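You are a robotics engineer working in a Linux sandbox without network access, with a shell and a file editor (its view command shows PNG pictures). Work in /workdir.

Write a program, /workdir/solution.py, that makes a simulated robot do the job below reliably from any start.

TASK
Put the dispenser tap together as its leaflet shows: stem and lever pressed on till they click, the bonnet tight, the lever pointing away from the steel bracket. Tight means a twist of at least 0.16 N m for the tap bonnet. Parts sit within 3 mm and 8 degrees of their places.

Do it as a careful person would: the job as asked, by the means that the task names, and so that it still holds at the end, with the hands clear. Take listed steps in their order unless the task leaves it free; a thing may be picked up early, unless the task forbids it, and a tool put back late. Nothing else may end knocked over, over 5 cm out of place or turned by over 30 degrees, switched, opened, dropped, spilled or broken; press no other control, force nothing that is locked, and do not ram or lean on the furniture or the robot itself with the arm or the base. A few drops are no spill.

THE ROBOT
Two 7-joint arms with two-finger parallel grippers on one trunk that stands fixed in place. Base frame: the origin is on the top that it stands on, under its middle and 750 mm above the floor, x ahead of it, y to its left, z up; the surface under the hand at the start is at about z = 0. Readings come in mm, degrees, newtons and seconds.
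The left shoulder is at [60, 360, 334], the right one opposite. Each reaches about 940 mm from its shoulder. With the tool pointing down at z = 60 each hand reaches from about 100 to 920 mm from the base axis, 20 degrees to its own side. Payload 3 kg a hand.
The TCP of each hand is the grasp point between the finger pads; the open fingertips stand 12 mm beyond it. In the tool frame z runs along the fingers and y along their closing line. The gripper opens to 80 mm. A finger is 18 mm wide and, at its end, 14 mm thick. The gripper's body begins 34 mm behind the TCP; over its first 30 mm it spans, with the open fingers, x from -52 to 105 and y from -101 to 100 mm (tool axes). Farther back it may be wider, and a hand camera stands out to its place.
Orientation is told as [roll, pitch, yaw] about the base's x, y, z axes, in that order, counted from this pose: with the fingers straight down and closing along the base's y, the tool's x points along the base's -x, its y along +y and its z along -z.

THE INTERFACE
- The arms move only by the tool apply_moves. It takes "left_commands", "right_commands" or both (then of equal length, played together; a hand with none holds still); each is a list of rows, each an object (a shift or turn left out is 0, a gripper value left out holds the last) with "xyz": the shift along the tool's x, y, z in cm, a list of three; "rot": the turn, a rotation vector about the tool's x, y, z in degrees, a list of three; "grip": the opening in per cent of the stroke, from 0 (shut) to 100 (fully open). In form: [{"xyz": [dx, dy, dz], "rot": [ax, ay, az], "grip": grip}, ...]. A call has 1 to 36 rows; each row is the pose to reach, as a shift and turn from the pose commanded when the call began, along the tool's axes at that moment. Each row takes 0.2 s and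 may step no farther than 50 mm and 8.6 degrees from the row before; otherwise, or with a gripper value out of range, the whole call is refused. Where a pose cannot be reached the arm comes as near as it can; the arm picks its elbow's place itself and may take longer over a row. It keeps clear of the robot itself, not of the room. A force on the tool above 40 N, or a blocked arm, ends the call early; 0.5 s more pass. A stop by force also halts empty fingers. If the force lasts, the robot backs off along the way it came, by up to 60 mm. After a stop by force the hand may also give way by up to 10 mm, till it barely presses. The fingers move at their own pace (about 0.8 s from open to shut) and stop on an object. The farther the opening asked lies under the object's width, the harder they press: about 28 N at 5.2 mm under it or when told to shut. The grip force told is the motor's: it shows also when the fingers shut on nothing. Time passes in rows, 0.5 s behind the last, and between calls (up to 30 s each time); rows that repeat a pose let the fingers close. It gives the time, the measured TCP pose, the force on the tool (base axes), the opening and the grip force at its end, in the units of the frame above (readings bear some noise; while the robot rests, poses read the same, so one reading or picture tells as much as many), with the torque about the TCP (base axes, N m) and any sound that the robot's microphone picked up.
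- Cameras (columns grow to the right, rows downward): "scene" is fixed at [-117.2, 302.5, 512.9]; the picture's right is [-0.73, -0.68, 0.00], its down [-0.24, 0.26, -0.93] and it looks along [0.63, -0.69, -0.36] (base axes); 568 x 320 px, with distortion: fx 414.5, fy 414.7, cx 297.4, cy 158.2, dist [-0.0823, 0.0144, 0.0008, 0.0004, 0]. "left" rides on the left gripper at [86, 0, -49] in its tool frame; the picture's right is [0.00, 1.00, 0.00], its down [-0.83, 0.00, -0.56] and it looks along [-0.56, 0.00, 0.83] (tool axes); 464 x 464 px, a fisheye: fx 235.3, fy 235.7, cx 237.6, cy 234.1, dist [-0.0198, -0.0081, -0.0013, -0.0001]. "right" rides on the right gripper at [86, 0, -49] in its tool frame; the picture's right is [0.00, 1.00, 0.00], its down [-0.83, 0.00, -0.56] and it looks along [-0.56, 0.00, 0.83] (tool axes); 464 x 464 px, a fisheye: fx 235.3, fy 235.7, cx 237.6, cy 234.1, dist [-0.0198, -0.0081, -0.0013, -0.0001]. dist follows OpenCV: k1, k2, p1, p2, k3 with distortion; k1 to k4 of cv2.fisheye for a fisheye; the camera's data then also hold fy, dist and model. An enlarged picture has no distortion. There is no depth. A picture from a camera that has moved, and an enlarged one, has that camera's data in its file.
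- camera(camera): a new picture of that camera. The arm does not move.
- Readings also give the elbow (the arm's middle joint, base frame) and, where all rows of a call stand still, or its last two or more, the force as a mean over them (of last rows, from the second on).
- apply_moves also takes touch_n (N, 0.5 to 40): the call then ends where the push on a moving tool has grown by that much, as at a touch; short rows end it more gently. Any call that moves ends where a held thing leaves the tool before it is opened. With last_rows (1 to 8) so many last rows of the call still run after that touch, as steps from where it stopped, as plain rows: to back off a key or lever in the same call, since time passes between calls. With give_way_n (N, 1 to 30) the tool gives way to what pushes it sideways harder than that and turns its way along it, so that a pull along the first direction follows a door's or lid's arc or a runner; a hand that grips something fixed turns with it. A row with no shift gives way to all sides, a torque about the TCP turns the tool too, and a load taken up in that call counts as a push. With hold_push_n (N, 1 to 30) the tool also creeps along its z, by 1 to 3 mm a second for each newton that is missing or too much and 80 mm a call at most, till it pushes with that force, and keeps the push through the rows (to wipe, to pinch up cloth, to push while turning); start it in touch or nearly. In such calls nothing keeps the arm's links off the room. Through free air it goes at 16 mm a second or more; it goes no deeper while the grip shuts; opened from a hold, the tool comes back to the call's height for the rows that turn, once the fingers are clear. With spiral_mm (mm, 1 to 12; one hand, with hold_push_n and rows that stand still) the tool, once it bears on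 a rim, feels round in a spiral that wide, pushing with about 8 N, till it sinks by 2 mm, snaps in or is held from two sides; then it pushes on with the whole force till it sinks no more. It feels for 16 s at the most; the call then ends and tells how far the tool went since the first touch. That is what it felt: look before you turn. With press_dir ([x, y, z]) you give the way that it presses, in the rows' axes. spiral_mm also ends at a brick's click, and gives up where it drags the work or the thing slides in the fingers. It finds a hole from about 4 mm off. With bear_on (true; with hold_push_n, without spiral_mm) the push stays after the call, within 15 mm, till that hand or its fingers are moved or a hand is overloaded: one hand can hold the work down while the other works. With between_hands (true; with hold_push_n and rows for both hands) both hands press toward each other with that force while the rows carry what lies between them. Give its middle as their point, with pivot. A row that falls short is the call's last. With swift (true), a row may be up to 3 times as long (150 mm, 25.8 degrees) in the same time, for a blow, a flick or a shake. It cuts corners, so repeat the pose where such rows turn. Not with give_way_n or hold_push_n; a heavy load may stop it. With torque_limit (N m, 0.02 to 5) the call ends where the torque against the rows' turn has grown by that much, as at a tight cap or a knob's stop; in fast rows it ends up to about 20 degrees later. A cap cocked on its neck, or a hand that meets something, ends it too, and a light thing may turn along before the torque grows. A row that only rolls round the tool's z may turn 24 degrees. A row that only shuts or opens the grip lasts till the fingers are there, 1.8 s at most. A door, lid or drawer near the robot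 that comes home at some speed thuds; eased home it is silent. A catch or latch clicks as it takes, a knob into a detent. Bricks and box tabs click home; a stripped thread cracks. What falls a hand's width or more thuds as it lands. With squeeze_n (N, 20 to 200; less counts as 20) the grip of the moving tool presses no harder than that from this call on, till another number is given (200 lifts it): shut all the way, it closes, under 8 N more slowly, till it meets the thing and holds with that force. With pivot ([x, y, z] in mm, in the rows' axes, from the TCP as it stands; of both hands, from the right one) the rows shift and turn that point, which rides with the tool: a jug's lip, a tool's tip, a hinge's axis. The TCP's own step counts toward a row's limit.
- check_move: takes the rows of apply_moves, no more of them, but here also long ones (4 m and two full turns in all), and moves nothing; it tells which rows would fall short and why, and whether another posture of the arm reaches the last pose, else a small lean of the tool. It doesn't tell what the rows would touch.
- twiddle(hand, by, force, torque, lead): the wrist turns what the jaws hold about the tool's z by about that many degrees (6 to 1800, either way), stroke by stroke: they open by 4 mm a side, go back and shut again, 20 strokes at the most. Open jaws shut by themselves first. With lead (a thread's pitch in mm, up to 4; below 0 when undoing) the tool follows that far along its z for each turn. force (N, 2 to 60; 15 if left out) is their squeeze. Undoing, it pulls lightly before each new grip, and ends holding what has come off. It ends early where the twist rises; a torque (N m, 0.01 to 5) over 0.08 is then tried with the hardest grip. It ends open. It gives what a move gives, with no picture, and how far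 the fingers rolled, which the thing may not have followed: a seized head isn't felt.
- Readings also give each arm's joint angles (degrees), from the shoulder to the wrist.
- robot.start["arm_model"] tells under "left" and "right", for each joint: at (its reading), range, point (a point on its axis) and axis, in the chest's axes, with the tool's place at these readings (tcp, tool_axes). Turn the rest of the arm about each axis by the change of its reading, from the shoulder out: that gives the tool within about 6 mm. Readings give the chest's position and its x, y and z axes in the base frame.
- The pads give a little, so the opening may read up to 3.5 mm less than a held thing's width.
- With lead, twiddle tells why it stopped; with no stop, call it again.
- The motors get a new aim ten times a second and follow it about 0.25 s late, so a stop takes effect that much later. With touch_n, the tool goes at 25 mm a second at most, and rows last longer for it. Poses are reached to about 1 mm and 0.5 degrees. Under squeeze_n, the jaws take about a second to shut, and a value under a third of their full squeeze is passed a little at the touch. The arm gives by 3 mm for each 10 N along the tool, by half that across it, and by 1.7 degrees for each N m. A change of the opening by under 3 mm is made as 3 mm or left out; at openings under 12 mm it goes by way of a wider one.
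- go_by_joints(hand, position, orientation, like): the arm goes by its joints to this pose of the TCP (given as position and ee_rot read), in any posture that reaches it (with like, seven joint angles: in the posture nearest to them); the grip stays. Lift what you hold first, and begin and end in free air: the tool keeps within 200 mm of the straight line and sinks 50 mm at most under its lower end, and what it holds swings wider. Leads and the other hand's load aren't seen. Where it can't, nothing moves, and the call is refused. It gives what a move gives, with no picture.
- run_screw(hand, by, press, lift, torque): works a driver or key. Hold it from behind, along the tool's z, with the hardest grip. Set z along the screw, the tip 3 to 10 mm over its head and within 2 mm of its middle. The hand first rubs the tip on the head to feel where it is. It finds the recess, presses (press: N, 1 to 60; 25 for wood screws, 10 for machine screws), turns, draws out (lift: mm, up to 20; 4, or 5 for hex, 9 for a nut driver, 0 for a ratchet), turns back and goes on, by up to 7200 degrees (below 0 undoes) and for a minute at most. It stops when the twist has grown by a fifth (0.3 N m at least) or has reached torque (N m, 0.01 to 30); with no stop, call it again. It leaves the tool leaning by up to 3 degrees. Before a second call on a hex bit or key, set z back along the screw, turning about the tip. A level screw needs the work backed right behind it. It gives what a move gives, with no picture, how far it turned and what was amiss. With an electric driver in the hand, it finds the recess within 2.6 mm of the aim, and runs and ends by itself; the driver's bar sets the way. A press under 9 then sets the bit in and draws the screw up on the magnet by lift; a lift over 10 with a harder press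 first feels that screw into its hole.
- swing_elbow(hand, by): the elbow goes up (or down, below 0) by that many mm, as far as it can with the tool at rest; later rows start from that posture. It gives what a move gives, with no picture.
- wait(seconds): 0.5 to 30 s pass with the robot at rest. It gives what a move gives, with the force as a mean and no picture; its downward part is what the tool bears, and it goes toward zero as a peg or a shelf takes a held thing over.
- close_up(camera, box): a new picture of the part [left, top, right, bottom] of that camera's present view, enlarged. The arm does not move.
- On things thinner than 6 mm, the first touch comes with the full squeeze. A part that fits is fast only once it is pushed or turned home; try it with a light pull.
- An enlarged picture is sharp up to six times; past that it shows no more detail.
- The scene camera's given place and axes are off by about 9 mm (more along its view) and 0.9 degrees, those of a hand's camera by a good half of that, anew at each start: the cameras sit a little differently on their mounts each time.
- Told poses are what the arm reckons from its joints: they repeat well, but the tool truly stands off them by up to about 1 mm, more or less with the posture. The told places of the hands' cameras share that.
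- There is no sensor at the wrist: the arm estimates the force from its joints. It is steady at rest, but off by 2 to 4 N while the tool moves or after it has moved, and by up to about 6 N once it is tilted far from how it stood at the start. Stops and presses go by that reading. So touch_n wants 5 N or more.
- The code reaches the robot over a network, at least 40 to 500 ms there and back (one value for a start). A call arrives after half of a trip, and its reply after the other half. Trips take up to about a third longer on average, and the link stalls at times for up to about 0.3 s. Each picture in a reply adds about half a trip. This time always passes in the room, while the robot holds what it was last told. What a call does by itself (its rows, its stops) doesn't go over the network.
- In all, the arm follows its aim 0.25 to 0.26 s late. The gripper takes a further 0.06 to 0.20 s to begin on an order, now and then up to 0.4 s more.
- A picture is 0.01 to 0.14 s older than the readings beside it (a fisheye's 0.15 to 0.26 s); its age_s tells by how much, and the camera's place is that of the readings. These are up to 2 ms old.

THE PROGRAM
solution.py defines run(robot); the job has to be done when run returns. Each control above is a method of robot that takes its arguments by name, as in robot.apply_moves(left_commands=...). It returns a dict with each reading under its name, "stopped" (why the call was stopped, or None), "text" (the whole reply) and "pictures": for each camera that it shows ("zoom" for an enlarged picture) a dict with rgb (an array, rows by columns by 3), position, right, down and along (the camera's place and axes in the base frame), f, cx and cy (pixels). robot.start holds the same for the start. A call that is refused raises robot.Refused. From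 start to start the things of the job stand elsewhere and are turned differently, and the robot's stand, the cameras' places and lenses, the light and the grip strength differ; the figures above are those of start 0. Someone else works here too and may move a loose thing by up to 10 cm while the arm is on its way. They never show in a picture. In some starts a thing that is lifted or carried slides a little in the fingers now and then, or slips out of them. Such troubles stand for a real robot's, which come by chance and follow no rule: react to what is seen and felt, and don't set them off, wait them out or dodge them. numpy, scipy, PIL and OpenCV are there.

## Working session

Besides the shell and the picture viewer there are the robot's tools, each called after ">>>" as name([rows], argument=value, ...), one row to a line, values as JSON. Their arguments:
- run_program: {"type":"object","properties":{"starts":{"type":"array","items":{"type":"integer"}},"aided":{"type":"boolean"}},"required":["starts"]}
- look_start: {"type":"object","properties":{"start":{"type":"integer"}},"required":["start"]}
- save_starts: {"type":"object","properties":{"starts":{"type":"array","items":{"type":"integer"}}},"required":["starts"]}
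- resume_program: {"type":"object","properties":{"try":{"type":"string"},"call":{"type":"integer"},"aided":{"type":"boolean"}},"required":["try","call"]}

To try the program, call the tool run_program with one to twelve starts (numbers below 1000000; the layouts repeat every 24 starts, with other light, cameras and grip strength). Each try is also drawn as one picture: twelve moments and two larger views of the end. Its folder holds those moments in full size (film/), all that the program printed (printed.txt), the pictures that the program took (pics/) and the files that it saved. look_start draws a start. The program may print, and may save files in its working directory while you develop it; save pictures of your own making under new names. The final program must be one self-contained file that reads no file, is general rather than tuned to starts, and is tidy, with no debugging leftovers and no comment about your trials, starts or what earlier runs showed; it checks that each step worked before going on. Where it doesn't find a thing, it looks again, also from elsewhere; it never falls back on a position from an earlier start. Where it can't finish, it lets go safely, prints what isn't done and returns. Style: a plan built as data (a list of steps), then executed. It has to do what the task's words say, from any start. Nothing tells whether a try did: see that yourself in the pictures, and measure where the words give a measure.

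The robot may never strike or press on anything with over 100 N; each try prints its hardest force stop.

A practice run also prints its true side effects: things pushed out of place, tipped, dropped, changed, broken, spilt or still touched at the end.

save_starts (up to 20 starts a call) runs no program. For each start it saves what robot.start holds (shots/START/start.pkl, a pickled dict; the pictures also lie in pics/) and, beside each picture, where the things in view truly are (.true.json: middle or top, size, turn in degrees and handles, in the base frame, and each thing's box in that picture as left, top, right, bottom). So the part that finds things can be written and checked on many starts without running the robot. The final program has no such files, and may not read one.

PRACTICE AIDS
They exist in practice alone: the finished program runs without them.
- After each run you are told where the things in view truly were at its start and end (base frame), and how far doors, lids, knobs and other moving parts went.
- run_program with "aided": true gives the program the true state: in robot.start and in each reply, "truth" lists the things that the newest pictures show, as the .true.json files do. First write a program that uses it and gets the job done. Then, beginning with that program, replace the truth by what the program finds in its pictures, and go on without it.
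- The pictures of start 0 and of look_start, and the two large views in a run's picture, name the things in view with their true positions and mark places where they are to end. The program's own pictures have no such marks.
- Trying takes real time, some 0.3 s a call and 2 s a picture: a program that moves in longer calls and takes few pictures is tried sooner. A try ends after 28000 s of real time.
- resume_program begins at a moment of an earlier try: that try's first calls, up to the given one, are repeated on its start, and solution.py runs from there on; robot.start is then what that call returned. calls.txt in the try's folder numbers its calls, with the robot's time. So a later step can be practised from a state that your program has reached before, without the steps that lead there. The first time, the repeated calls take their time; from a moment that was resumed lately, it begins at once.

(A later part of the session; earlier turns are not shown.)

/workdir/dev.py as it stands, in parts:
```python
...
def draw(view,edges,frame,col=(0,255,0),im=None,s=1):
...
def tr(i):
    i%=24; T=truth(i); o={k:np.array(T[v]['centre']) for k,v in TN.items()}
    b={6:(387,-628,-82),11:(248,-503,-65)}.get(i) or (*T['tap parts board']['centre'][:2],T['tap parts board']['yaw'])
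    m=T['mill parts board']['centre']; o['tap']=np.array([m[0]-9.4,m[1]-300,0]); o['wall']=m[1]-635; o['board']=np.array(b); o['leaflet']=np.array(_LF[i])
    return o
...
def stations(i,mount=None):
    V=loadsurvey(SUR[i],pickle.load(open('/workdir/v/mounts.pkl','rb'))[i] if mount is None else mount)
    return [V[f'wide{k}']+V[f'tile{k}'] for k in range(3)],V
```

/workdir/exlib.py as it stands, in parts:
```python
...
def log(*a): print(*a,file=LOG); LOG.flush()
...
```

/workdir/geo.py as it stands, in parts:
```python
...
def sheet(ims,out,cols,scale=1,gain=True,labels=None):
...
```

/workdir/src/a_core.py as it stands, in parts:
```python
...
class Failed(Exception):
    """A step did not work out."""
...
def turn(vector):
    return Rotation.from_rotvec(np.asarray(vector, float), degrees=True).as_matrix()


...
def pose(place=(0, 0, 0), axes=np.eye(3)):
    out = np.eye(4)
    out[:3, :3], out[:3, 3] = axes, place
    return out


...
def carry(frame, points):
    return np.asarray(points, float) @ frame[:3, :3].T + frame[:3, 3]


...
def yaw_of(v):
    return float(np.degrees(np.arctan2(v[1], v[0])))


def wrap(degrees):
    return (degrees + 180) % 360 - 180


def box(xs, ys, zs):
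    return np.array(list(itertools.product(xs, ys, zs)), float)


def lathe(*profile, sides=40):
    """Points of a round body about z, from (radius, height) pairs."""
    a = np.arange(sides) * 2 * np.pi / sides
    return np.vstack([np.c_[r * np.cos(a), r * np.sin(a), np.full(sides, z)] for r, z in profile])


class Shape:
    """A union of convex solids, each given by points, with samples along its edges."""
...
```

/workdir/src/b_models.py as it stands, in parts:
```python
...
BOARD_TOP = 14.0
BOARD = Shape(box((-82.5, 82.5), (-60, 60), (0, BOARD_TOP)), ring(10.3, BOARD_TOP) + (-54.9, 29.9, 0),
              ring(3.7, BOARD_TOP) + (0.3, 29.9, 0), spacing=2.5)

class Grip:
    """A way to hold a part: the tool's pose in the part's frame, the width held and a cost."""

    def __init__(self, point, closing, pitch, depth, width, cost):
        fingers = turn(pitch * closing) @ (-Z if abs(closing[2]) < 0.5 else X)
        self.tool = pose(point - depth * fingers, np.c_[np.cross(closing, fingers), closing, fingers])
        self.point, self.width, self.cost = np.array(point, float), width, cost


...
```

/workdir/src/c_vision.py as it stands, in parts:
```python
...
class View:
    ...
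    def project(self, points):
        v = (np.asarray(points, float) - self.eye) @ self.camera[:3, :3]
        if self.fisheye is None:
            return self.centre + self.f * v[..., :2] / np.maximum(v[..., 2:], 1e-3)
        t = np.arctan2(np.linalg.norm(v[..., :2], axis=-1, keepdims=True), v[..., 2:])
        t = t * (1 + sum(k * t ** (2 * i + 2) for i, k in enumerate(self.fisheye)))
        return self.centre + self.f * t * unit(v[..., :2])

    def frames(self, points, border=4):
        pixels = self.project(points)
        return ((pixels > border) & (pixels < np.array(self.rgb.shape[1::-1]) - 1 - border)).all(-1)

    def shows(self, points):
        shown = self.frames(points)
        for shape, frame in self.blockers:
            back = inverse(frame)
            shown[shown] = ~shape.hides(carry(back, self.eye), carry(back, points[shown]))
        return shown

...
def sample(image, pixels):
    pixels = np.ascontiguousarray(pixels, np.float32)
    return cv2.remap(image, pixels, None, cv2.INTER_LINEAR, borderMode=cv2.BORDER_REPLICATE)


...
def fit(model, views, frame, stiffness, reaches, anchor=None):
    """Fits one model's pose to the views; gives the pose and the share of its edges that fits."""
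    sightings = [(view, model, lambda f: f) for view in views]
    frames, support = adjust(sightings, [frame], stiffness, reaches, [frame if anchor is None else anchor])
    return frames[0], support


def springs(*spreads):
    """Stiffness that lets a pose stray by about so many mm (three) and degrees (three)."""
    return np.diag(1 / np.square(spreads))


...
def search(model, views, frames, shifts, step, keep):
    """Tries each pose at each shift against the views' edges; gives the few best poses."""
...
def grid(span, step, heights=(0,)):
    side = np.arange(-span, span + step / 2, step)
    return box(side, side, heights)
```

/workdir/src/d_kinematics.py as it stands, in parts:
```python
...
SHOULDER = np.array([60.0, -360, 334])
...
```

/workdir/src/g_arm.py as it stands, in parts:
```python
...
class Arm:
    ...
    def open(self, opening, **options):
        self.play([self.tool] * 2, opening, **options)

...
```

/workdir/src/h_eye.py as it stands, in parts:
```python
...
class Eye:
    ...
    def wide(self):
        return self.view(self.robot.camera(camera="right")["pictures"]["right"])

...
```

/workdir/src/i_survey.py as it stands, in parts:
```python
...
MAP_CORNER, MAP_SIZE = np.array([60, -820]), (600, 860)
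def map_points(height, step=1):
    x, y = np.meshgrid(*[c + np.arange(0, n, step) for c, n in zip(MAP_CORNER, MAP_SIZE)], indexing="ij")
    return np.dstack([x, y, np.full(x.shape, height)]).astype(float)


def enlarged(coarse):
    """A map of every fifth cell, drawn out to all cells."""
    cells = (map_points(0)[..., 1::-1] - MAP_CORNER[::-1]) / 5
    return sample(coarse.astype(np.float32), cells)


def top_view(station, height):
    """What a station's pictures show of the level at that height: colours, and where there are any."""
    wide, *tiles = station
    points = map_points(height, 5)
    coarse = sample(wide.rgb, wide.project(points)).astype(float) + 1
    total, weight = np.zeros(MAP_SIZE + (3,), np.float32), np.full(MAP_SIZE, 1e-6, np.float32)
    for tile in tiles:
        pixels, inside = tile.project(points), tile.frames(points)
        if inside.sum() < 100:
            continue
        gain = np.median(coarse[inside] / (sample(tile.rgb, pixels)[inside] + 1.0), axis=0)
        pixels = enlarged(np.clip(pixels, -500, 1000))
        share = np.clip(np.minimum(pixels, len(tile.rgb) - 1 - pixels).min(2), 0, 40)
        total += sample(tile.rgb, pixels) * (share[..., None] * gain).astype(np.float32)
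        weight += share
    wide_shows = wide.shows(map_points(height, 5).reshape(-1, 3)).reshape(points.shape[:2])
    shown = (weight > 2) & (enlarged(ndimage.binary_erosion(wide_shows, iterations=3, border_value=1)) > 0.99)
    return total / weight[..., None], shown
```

View /workdir/v/m1.png

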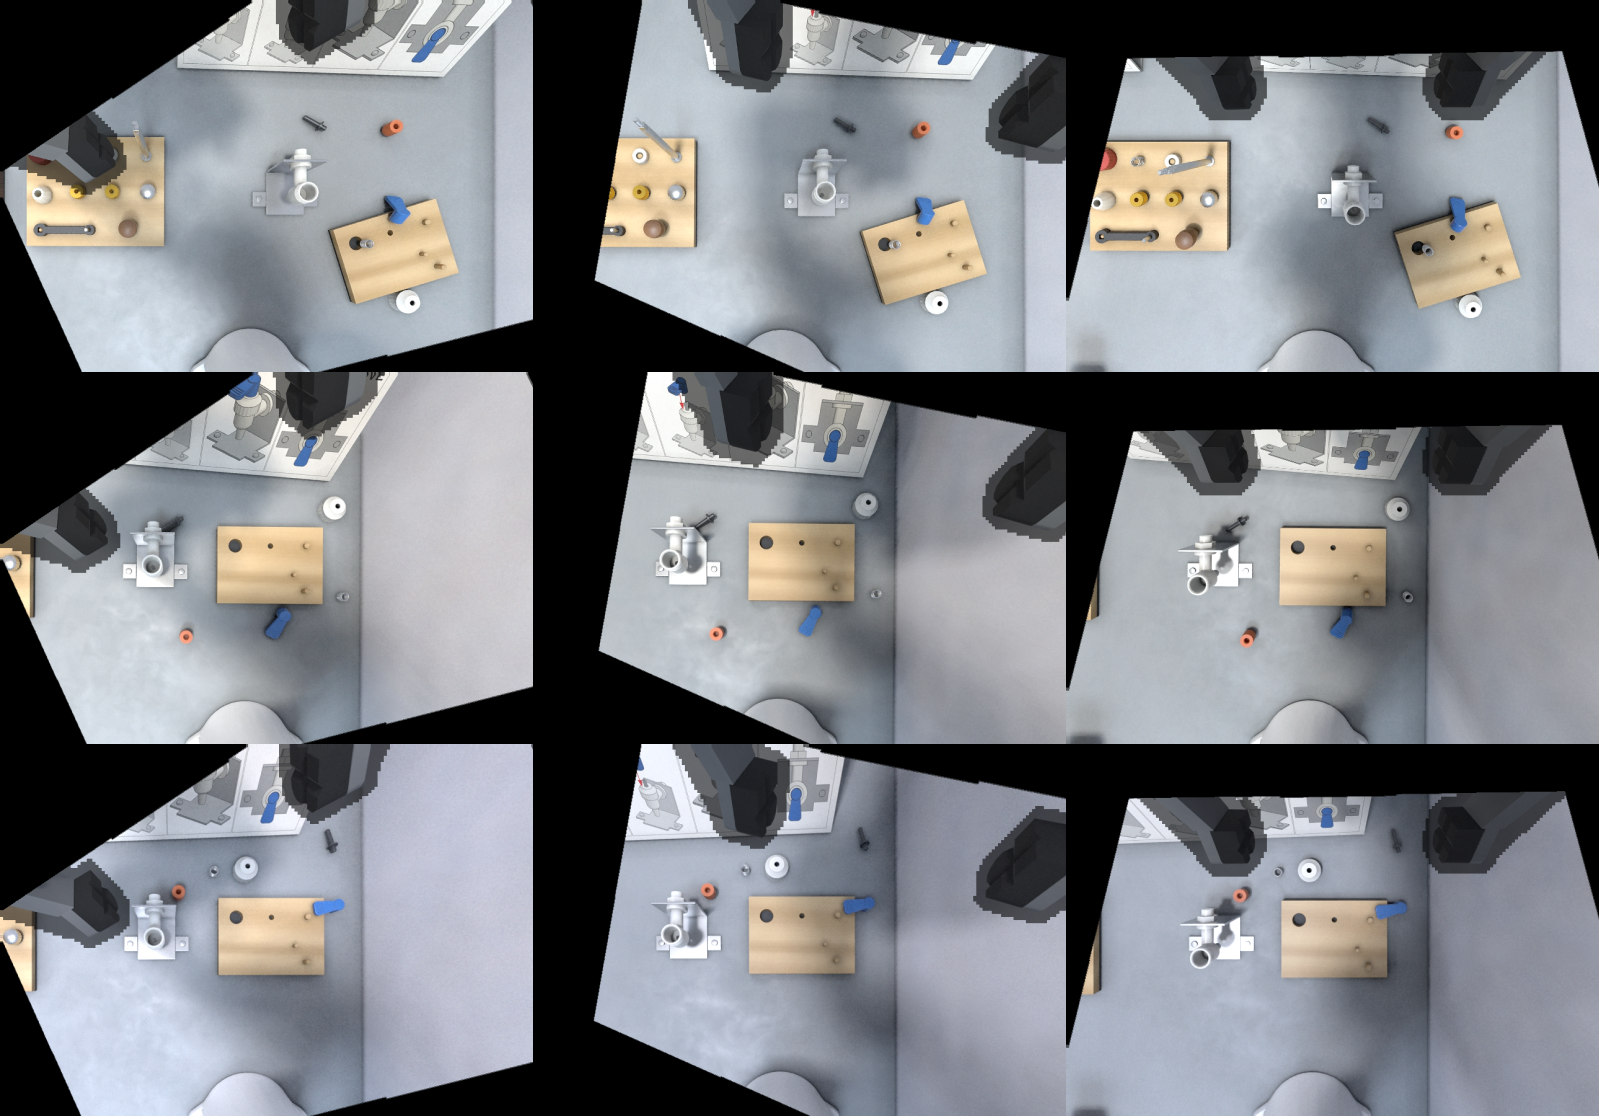

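```bash
cd /workdir; python3 - <<'E'
s=open('src/b_models.py').read()
s=s.replace('''

class Grip:''','''PEGS = [lathe((4, BOARD_TOP), (4, 26), sides=12) + (x, y, 0) for x, y in ((51.4, -40), (32.5, -13.2), (50.8, 31.3))]
# The leaflet's frame: origin in the middle of its front foot, x toward its back.
LEAFLET = Shape(np.vstack([box([0], (-210, 210), [0]), box([96], (-210, 210), [265]), box([192], (-210, 210), [0])]), spacing=6)
LEAFLET_BULK = np.vstack([box((0, 192), (-210, 210), [0]), box((94, 98), (-210, 210), [265])])


class Grip:''',1)
open('src/b_models.py','w').write(s)
s=open('src/i_survey.py').read()
a=s.index('def top_view')
s=s[:a]+'''def cell_of(points):
    return np.round(np.asarray(points)[..., :2] - MAP_CORNER).astype(int)


class Station:
    """The pictures from one standpoint, and the map of the table that they give.

    colours are logarithms, zero for the table's middle tone.
    """

    def __init__(self, wide, tiles):
        self.wide, self.tiles = wide, tiles
        points = map_points(0, 5)
        pixels = wide.project(points)
        coarse = sample(wide.rgb, pixels) + 1.0
        total, weight = sample(wide.rgb, enlarged(pixels)).astype(np.float32) / 10, np.full(MAP_SIZE, 0.1, np.float32)
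        for tile in tiles:
            pixels, inside = tile.project(points), tile.frames(points)
            if inside.sum() > 100:
                gain = np.median(coarse[inside] / (sample(tile.rgb, pixels)[inside] + 1.0), axis=0)
                pixels = enlarged(np.clip(pixels, -500, 1000))
                share = np.clip(np.minimum(pixels, len(tile.rgb) - 1 - pixels).min(2), 0, 40)
                total += sample(tile.rgb, pixels) * (share[..., None] * gain).astype(np.float32)
                weight += share
        shown = wide.shows(points.reshape(-1, 3)).reshape(points.shape[:2]) & (coarse.max(2) > 8)
        self.shown = enlarged(ndimage.binary_erosion(shown, iterations=3, border_value=1)) > 0.99
        self.colours = cv2.GaussianBlur(np.log(total / weight[..., None] + 8), (0, 0), 1)
        self.colours -= np.median(self.colours[self.shown & (weight > 1)], axis=0)

    def shadow(self, points, height=0.0):
        """Where the points show on the map of the level at that height."""
        eye = self.wide.eye
        return eye + (points - eye) * (eye[2] - height) / np.maximum(eye[2] - points[:, 2:], 30)

    def cover(self, clouds, frame, border):
        """The cells of the map that convex solids hide."""
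        mask = np.zeros(MAP_SIZE, np.uint8)
        for cloud in clouds:
            cells = cell_of(self.shadow(carry(frame, cloud)))[:, ::-1]
            cv2.fillConvexPoly(mask, cv2.convexHull(cells.astype(np.int32)), 1)
        return cv2.dilate(mask, cv2.getStructuringElement(cv2.MORPH_ELLIPSE, (2 * border + 1,) * 2)) > 0

    def tiles_of(self, points):
        return [tile for tile in self.tiles if tile.frames(points).any()]

    def best_tile(self, point):
        return min(self.tiles, key=lambda tile: abs(tile.project(point) - len(tile.rgb) / 2).max())


def blend(stations, maps, masks=None):
    """The mean of one map from each station, over those that see a cell."""
    masks = np.array([s.shown for s in stations] if masks is None else masks)
    return (np.array(maps) * masks).sum(0) / np.maximum(masks.sum(0), 1)


def best_line(evidence, slopes, length):
    """The best stretch of that length nearly along the map's rows: mean evidence, middle cell, slope."""
    rows, columns = evidence.shape
    best = []
    for slope in slopes:
        shear = np.array([[1, 0, 0], [slope, 1, -slope * columns / 2]])
        sheared = cv2.warpAffine(evidence.astype(np.float32), shear, (columns, rows),
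                                 flags=cv2.INTER_LINEAR | cv2.WARP_INVERSE_MAP)
        means = cv2.blur(sheared, (length, 1), borderType=cv2.BORDER_CONSTANT)
        row, column = np.unravel_index(means.argmax(), means.shape)
        best.append((means.max(), np.array([row + slope * (column - columns / 2), column]), slope))
    return max(best, key=lambda line: line[0])


def find_wall(stations):
    """The pose of the wall on the right: origin on its foot, y into the room."""
    def dark_line(station):
        grey = cv2.GaussianBlur(station.colours.mean(2), (0, 0), sigmaX=1, sigmaY=4)
        return np.clip((np.roll(grey, 6, 1) + np.roll(grey, -6, 1) - 2 * grey) / 0.12, 0, 1)

    evidence = blend(stations, [dark_line(s) for s in stations])[:, :int(SHOULDER[1] - 100 - MAP_CORNER[1])]
    strength, cell, slope = best_line(evidence.T, np.arange(-0.2, 0.2, 0.005), 400)
    if strength < 0.35:
        raise Failed("the wall's foot is not to be seen")
    return pose([*(cell[::-1] + MAP_CORNER), 0], turn(Z * np.degrees(np.arctan(slope))))


def find_leaflet(stations):
    """The pose of the leaflet that stands behind the work."""
    def brightening(station):
        grey = cv2.GaussianBlur(station.colours[..., 0], (0, 0), sigmaX=4, sigmaY=1)
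        return np.clip((np.roll(grey, -2, 0) - np.maximum(np.roll(grey, 2, 0), np.roll(grey, 5, 0))) / 0.12, 0, 1)

    evidence = blend(stations, [brightening(s) for s in stations])
    evidence[:300] = 0
    strength, cell, slope = best_line(evidence, np.arange(-0.5, 0.5, 0.008), 420)
    if strength < 0.25:
        raise Failed("the leaflet's foot is not to be seen")
    frame = pose([*(cell + MAP_CORNER), 0], turn(-Z * np.degrees(np.arctan(slope))))
    views = [s.wide for s in stations]
    frame, = search(LEAFLET, views, [frame], np.outer(np.arange(-40, 41, 2), frame[:3, 1]), 2.5, 1)
    return fit(LEAFLET, views, frame, springs(2, 10, 0.1, 0.1, 0.1, 0.5), [6, 4, 3])[0]


def find_wood(stations):
    """The pose of the parts board, or None, and the outlines of other wooden things."""
    warmth = blend(stations, [s.colours[..., :2].mean(2) - s.colours[..., 2] > 0.25 for s in stations])
    wood = cv2.morphologyEx((warmth > 0.5).astype(np.uint8), cv2.MORPH_OPEN, np.ones((9, 9), np.uint8))
    board, others = (None, 0.5), []
    for outline in cv2.findContours(wood, cv2.RETR_EXTERNAL, cv2.CHAIN_APPROX_SIMPLE)[0]:
        if cv2.contourArea(outline) < 2500:
            continue
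        corners = cv2.boxPoints(cv2.minAreaRect(outline))[:, ::-1] + MAP_CORNER
        corners = stations[0].shadow(np.c_[corners, np.zeros(4)], 0)
        long = max(corners[1] - corners[0], corners[2] - corners[1], key=np.linalg.norm)
        views = [tile for s in stations for tile in s.tiles_of(np.vstack([corners, corners.mean(0)]))]
        guesses = [pose(corners.mean(0), turn(Z * (yaw_of(long) + by + side))) for by in (-6, 0, 6) for side in (0, 180)]
        found = (None, 0)
        if np.linalg.norm(long) < 205:
            guesses = search(BOARD, views, guesses, grid(24, 3), 3, 2)
            found = max((fit(BOARD, views, g, springs(9, 9, 2, 0.5, 0.5, 5), [6, 4, 2, 1.5, 1]) for g in guesses), key=last)
        if found[1] > board[1]:
            board = found
        elif found[1] < 0.5:
            others.append(corners)
    return board[0], others


def last(result):
    return result[-1]
'''
open('src/i_survey.py','w').write(s)
s=open('dev.py').read()
s=s.replace("return [V[f'wide{k}']+V[f'tile{k}'] for k in range(3)],V","return [Station(V[f'wide{k}'][0],V[f'tile{k}']) for k in range(3)],V")
open('dev.py','w').write(s)
E
cat > t1.py <<'E'
from dev import *
import time
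ims=[]
for i in range(24):
    S,V=stations(i); t=time.time(); T=tr(i)
    try: w=find_wall(S); a=(round(w[1,3]-T['wall'],1),round(yaw_of(w[:3,0]),1))
    except Failed as e: a=str(e)
    try:
        l=find_leaflet(S); b=(carry(l,(96,0,0))[:2]-T['leaflet'][:2],round(yaw_of(l[:3,0])-T['leaflet'][2]-90,1))
        if i%6==0: ims.append(draw(S[1].wide,LEAFLET,l))
    except Failed as e: b=str(e)
    B,O=find_wood(S)
    print(i,a,*b,B is not None and (B[:2,3]-T['board'][:2]).round(1).tolist()+[round(wrap(yaw_of(B[:3,0])-T['board'][2]),1)],[(o[:,:2].min(0)-T['tap'][:2]).round().tolist() for o in O],round(time.time()-t,1))
sheet(ims,'v/m1.png',4,scale=0.8)
E
python3 t1.py | sed 's/np.float64//g'
```

```text
0 ((3.0), -0.3) [ 1.55 -0.61] -0.1 [-0.8, -0.7, (0.6)] [[-80.0, 195.0]] 1.8
1 ((4.3), -0.3) [-1.14 -1.72] 0.1 [-2.5, 1.7, (-0.5)] [] 2.3Traceback (most recent call last):
  File "/workdir/t1.py", line 5, in <module>
    S,V=stations(i); t=time.time(); T=tr(i)
                                      ~~^^^
  File "/workdir/dev.py", line 34, in tr
    m=T['mill parts board']['centre']; o['tap']=np.array([m[0]-9.4,m[1]-300,0]); o['wall']=m[1]-635; o['board']=np.array(b); o['leaflet']=np.array(_LF[i])
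      ~^^^^^^^^^^^^^^^^^^^^
KeyError: 'mill parts board'
```

View /workdir/v/m1.png

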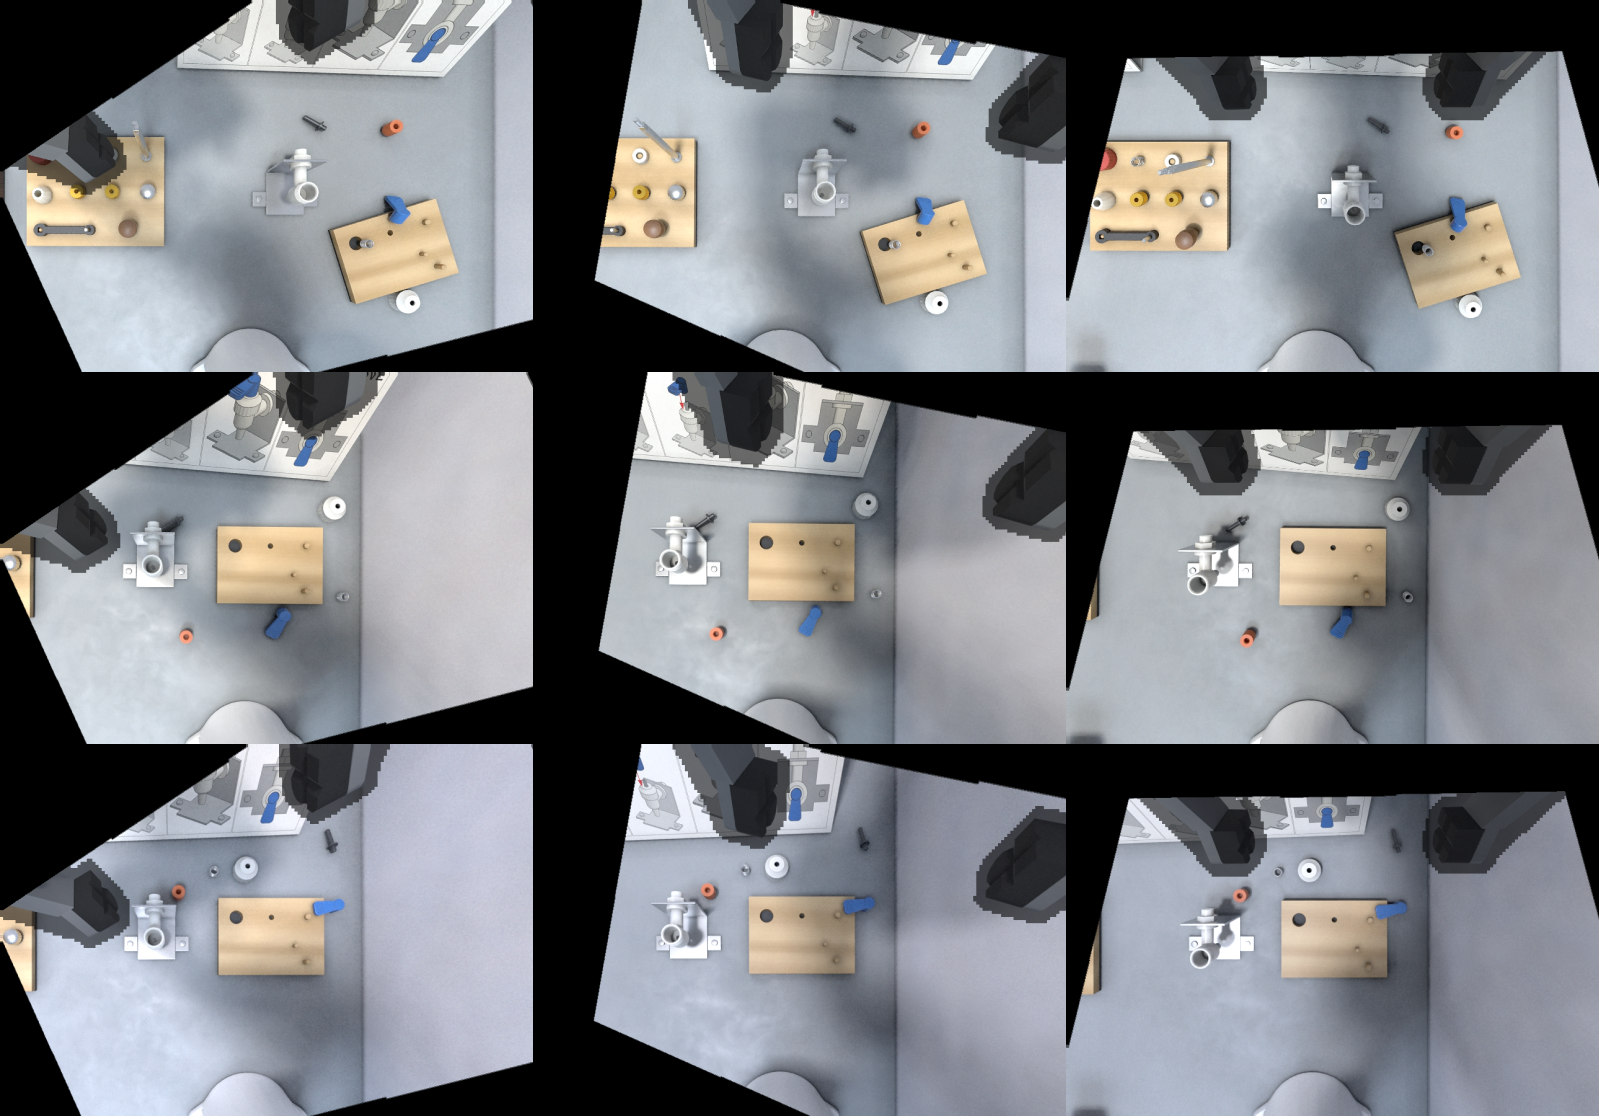

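```bash
cd /workdir && ls && wc -l src/*.py && cat mk.sh && cat src/a_core.py
```

```text
__pycache__
ba.py
ba2.py
dev.py
ex1.py
ex2.py
ex3.py
ex4.py
ex5.py
exlib.py
geo.py
lib0.py
mk.sh
mont.py
padfit.py
padfit2.py
pics
runs
shapefit.py
shots
solution.py
src
start0
t1.py
tab.py
v
  150 src/a_core.py
   96 src/b_models.py
  184 src/c_vision.py
   86 src/d_kinematics.py
  100 src/e_collision.py
   47 src/g_arm.py
   69 src/h_eye.py
  148 src/i_survey.py
  880 total
#!/bin/bash
# mk.sh [extra files]: builds solution.py
cd /workdir; cat src/[a-z]_*.py "$@" > solution.py; python3 -m py_compile solution.py
"""Assembles the dispenser tap: seal cup, stem, spring, bonnet, lever.

Lengths are mm, angles degrees, poses 4x4 matrices in the robot's base frame.
"""
import itertools

import cv2
import numpy as np
from scipy import ndimage
from scipy.spatial import ConvexHull
from scipy.spatial.transform import Rotation

X, Y, Z = np.eye(3)


class Failed(Exception):
    """A step did not work out."""


# ---------------------------------------------------------------- geometry

def unit(v):
    v = np.asarray(v, float)
    return v / np.maximum(np.linalg.norm(v, axis=-1, keepdims=True), 1e-12)


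def turn(vector):
    return Rotation.from_rotvec(np.asarray(vector, float), degrees=True).as_matrix()


def turn_of(matrix):
    return Rotation.from_matrix(matrix).as_rotvec(degrees=True)


def pose(place=(0, 0, 0), axes=np.eye(3)):
    out = np.eye(4)
    out[:3, :3], out[:3, 3] = axes, place
    return out


def inverse(frame):
    return pose(-frame[:3, :3].T @ frame[:3, 3], frame[:3, :3].T)


def carry(frame, points):
    return np.asarray(points, float) @ frame[:3, :3].T + frame[:3, 3]


def shifted(frame, by):
    return pose(frame[:3, 3] + by, frame[:3, :3])


def nudged(frame, step):
    """The pose shifted by step[:3] and turned by step[3:] about its own origin (outer axes)."""
    return pose(frame[:3, 3] + step[:3], turn(step[3:]) @ frame[:3, :3])


def difference(start, goal):
    """The step by which one pose is nudged into the other."""
    return np.r_[goal[:3, 3] - start[:3, 3], turn_of(goal[:3, :3] @ start[:3, :3].T)]


def angle(a, b):
    return float(np.degrees(np.arccos(np.clip(unit(a) @ unit(b), -1, 1))))


def swing(a, b):
    """The smallest turn that takes direction a to direction b."""
    axis = np.cross(a, b)
    if np.linalg.norm(axis) < 1e-9:
        axis = np.cross(a, X if abs(unit(a)[0]) < 0.9 else Y)
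    return turn(unit(axis) * angle(a, b))


def heading(yaw):
    return np.array([np.cos(np.radians(yaw)), np.sin(np.radians(yaw)), 0.0])


def yaw_of(v):
    return float(np.degrees(np.arctan2(v[1], v[0])))


def wrap(degrees):
    return (degrees + 180) % 360 - 180


def box(xs, ys, zs):
    return np.array(list(itertools.product(xs, ys, zs)), float)


def lathe(*profile, sides=40):
    """Points of a round body about z, from (radius, height) pairs."""
    a = np.arange(sides) * 2 * np.pi / sides
    return np.vstack([np.c_[r * np.cos(a), r * np.sin(a), np.full(sides, z)] for r, z in profile])


class Shape:
    """A union of convex solids, each given by points, with samples along its edges."""

    def __init__(self, *clouds, spacing=None):
        self.clouds = [np.asarray(c, float) for c in clouds]
        self.points = np.vstack(self.clouds)
        hulls = [ConvexHull(c) for c in self.clouds]
        self.planes = [np.unique(h.equations.round(4) + 0.0, axis=0) for h in hulls]
        if spacing:
            self._sample_edges(hulls, spacing)

    def _sample_edges(self, hulls, spacing):
        rows = []
        for index, hull in enumerate(hulls):
            for face, neighbours in enumerate(hull.neighbors):
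                for k, other in enumerate(neighbours):
                    n1, n2 = hull.equations[face, :3], hull.equations[other, :3]
                    if other < face or n1 @ n2 > 0.99999:
                        continue
                    a, b = hull.points[np.delete(hull.simplices[face], k)]
                    length = np.linalg.norm(b - a)
                    count = int(np.ceil(length / spacing))
                    rows += [[*(a + (b - a) * (i + 0.5) / count), *((b - a) / length), *n1, *n2,
                              length / count, index] for i in range(count)]
        rows = np.array(rows)
        self.at, self.along, self.n1, self.n2 = (rows[:, i:i + 3] for i in (0, 3, 6, 9))
        self.length, self.owner = rows[:, 12], rows[:, 13]
        self.sharp = (self.n1 * self.n2).sum(1) < 0.88

    def distance(self, points):
        """A lower bound on each point's distance from the shape; below zero inside."""
        return np.min([(points @ p[:, :3].T + p[:, 3]).max(-1) for p in self.planes], axis=0)

    def hides(self, eye, points, owner=None):
        """Which of the points cannot be seen from the eye."""
        hidden = np.zeros(len(points), bool)
        for index, p in enumerate(self.planes):
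            start = p[:, :3] @ eye + p[:, 3] + 0.02
            slope = (points - eye) @ p[:, :3].T
            t = -start / np.where(abs(slope) < 1e-9, 1e-9, slope)
            enter = np.where(slope < 0, t, 0).max(1)
            leave = np.where(slope >= 0, t, 1).min(1)
            cut = enter < np.minimum(leave, 1)
            hidden |= cut if owner is None else cut & (owner != index)
        return hidden

    def seen(self, view, frame):
        """Points, directions and lengths of the edges that the view should show of it at that pose."""
        eye = carry(inverse(frame), view.eye)
        front1, front2 = ((normals * (eye - self.at)).sum(1) > 0 for normals in (self.n1, self.n2))
        shown = np.flatnonzero((front1 != front2) | (self.sharp & front1))
        shown = shown[~self.hides(eye, self.at[shown], self.owner[shown])]
        shown = shown[view.shows(carry(frame, self.at[shown]))]
        return self.at[shown], self.along[shown], self.length[shown]
```

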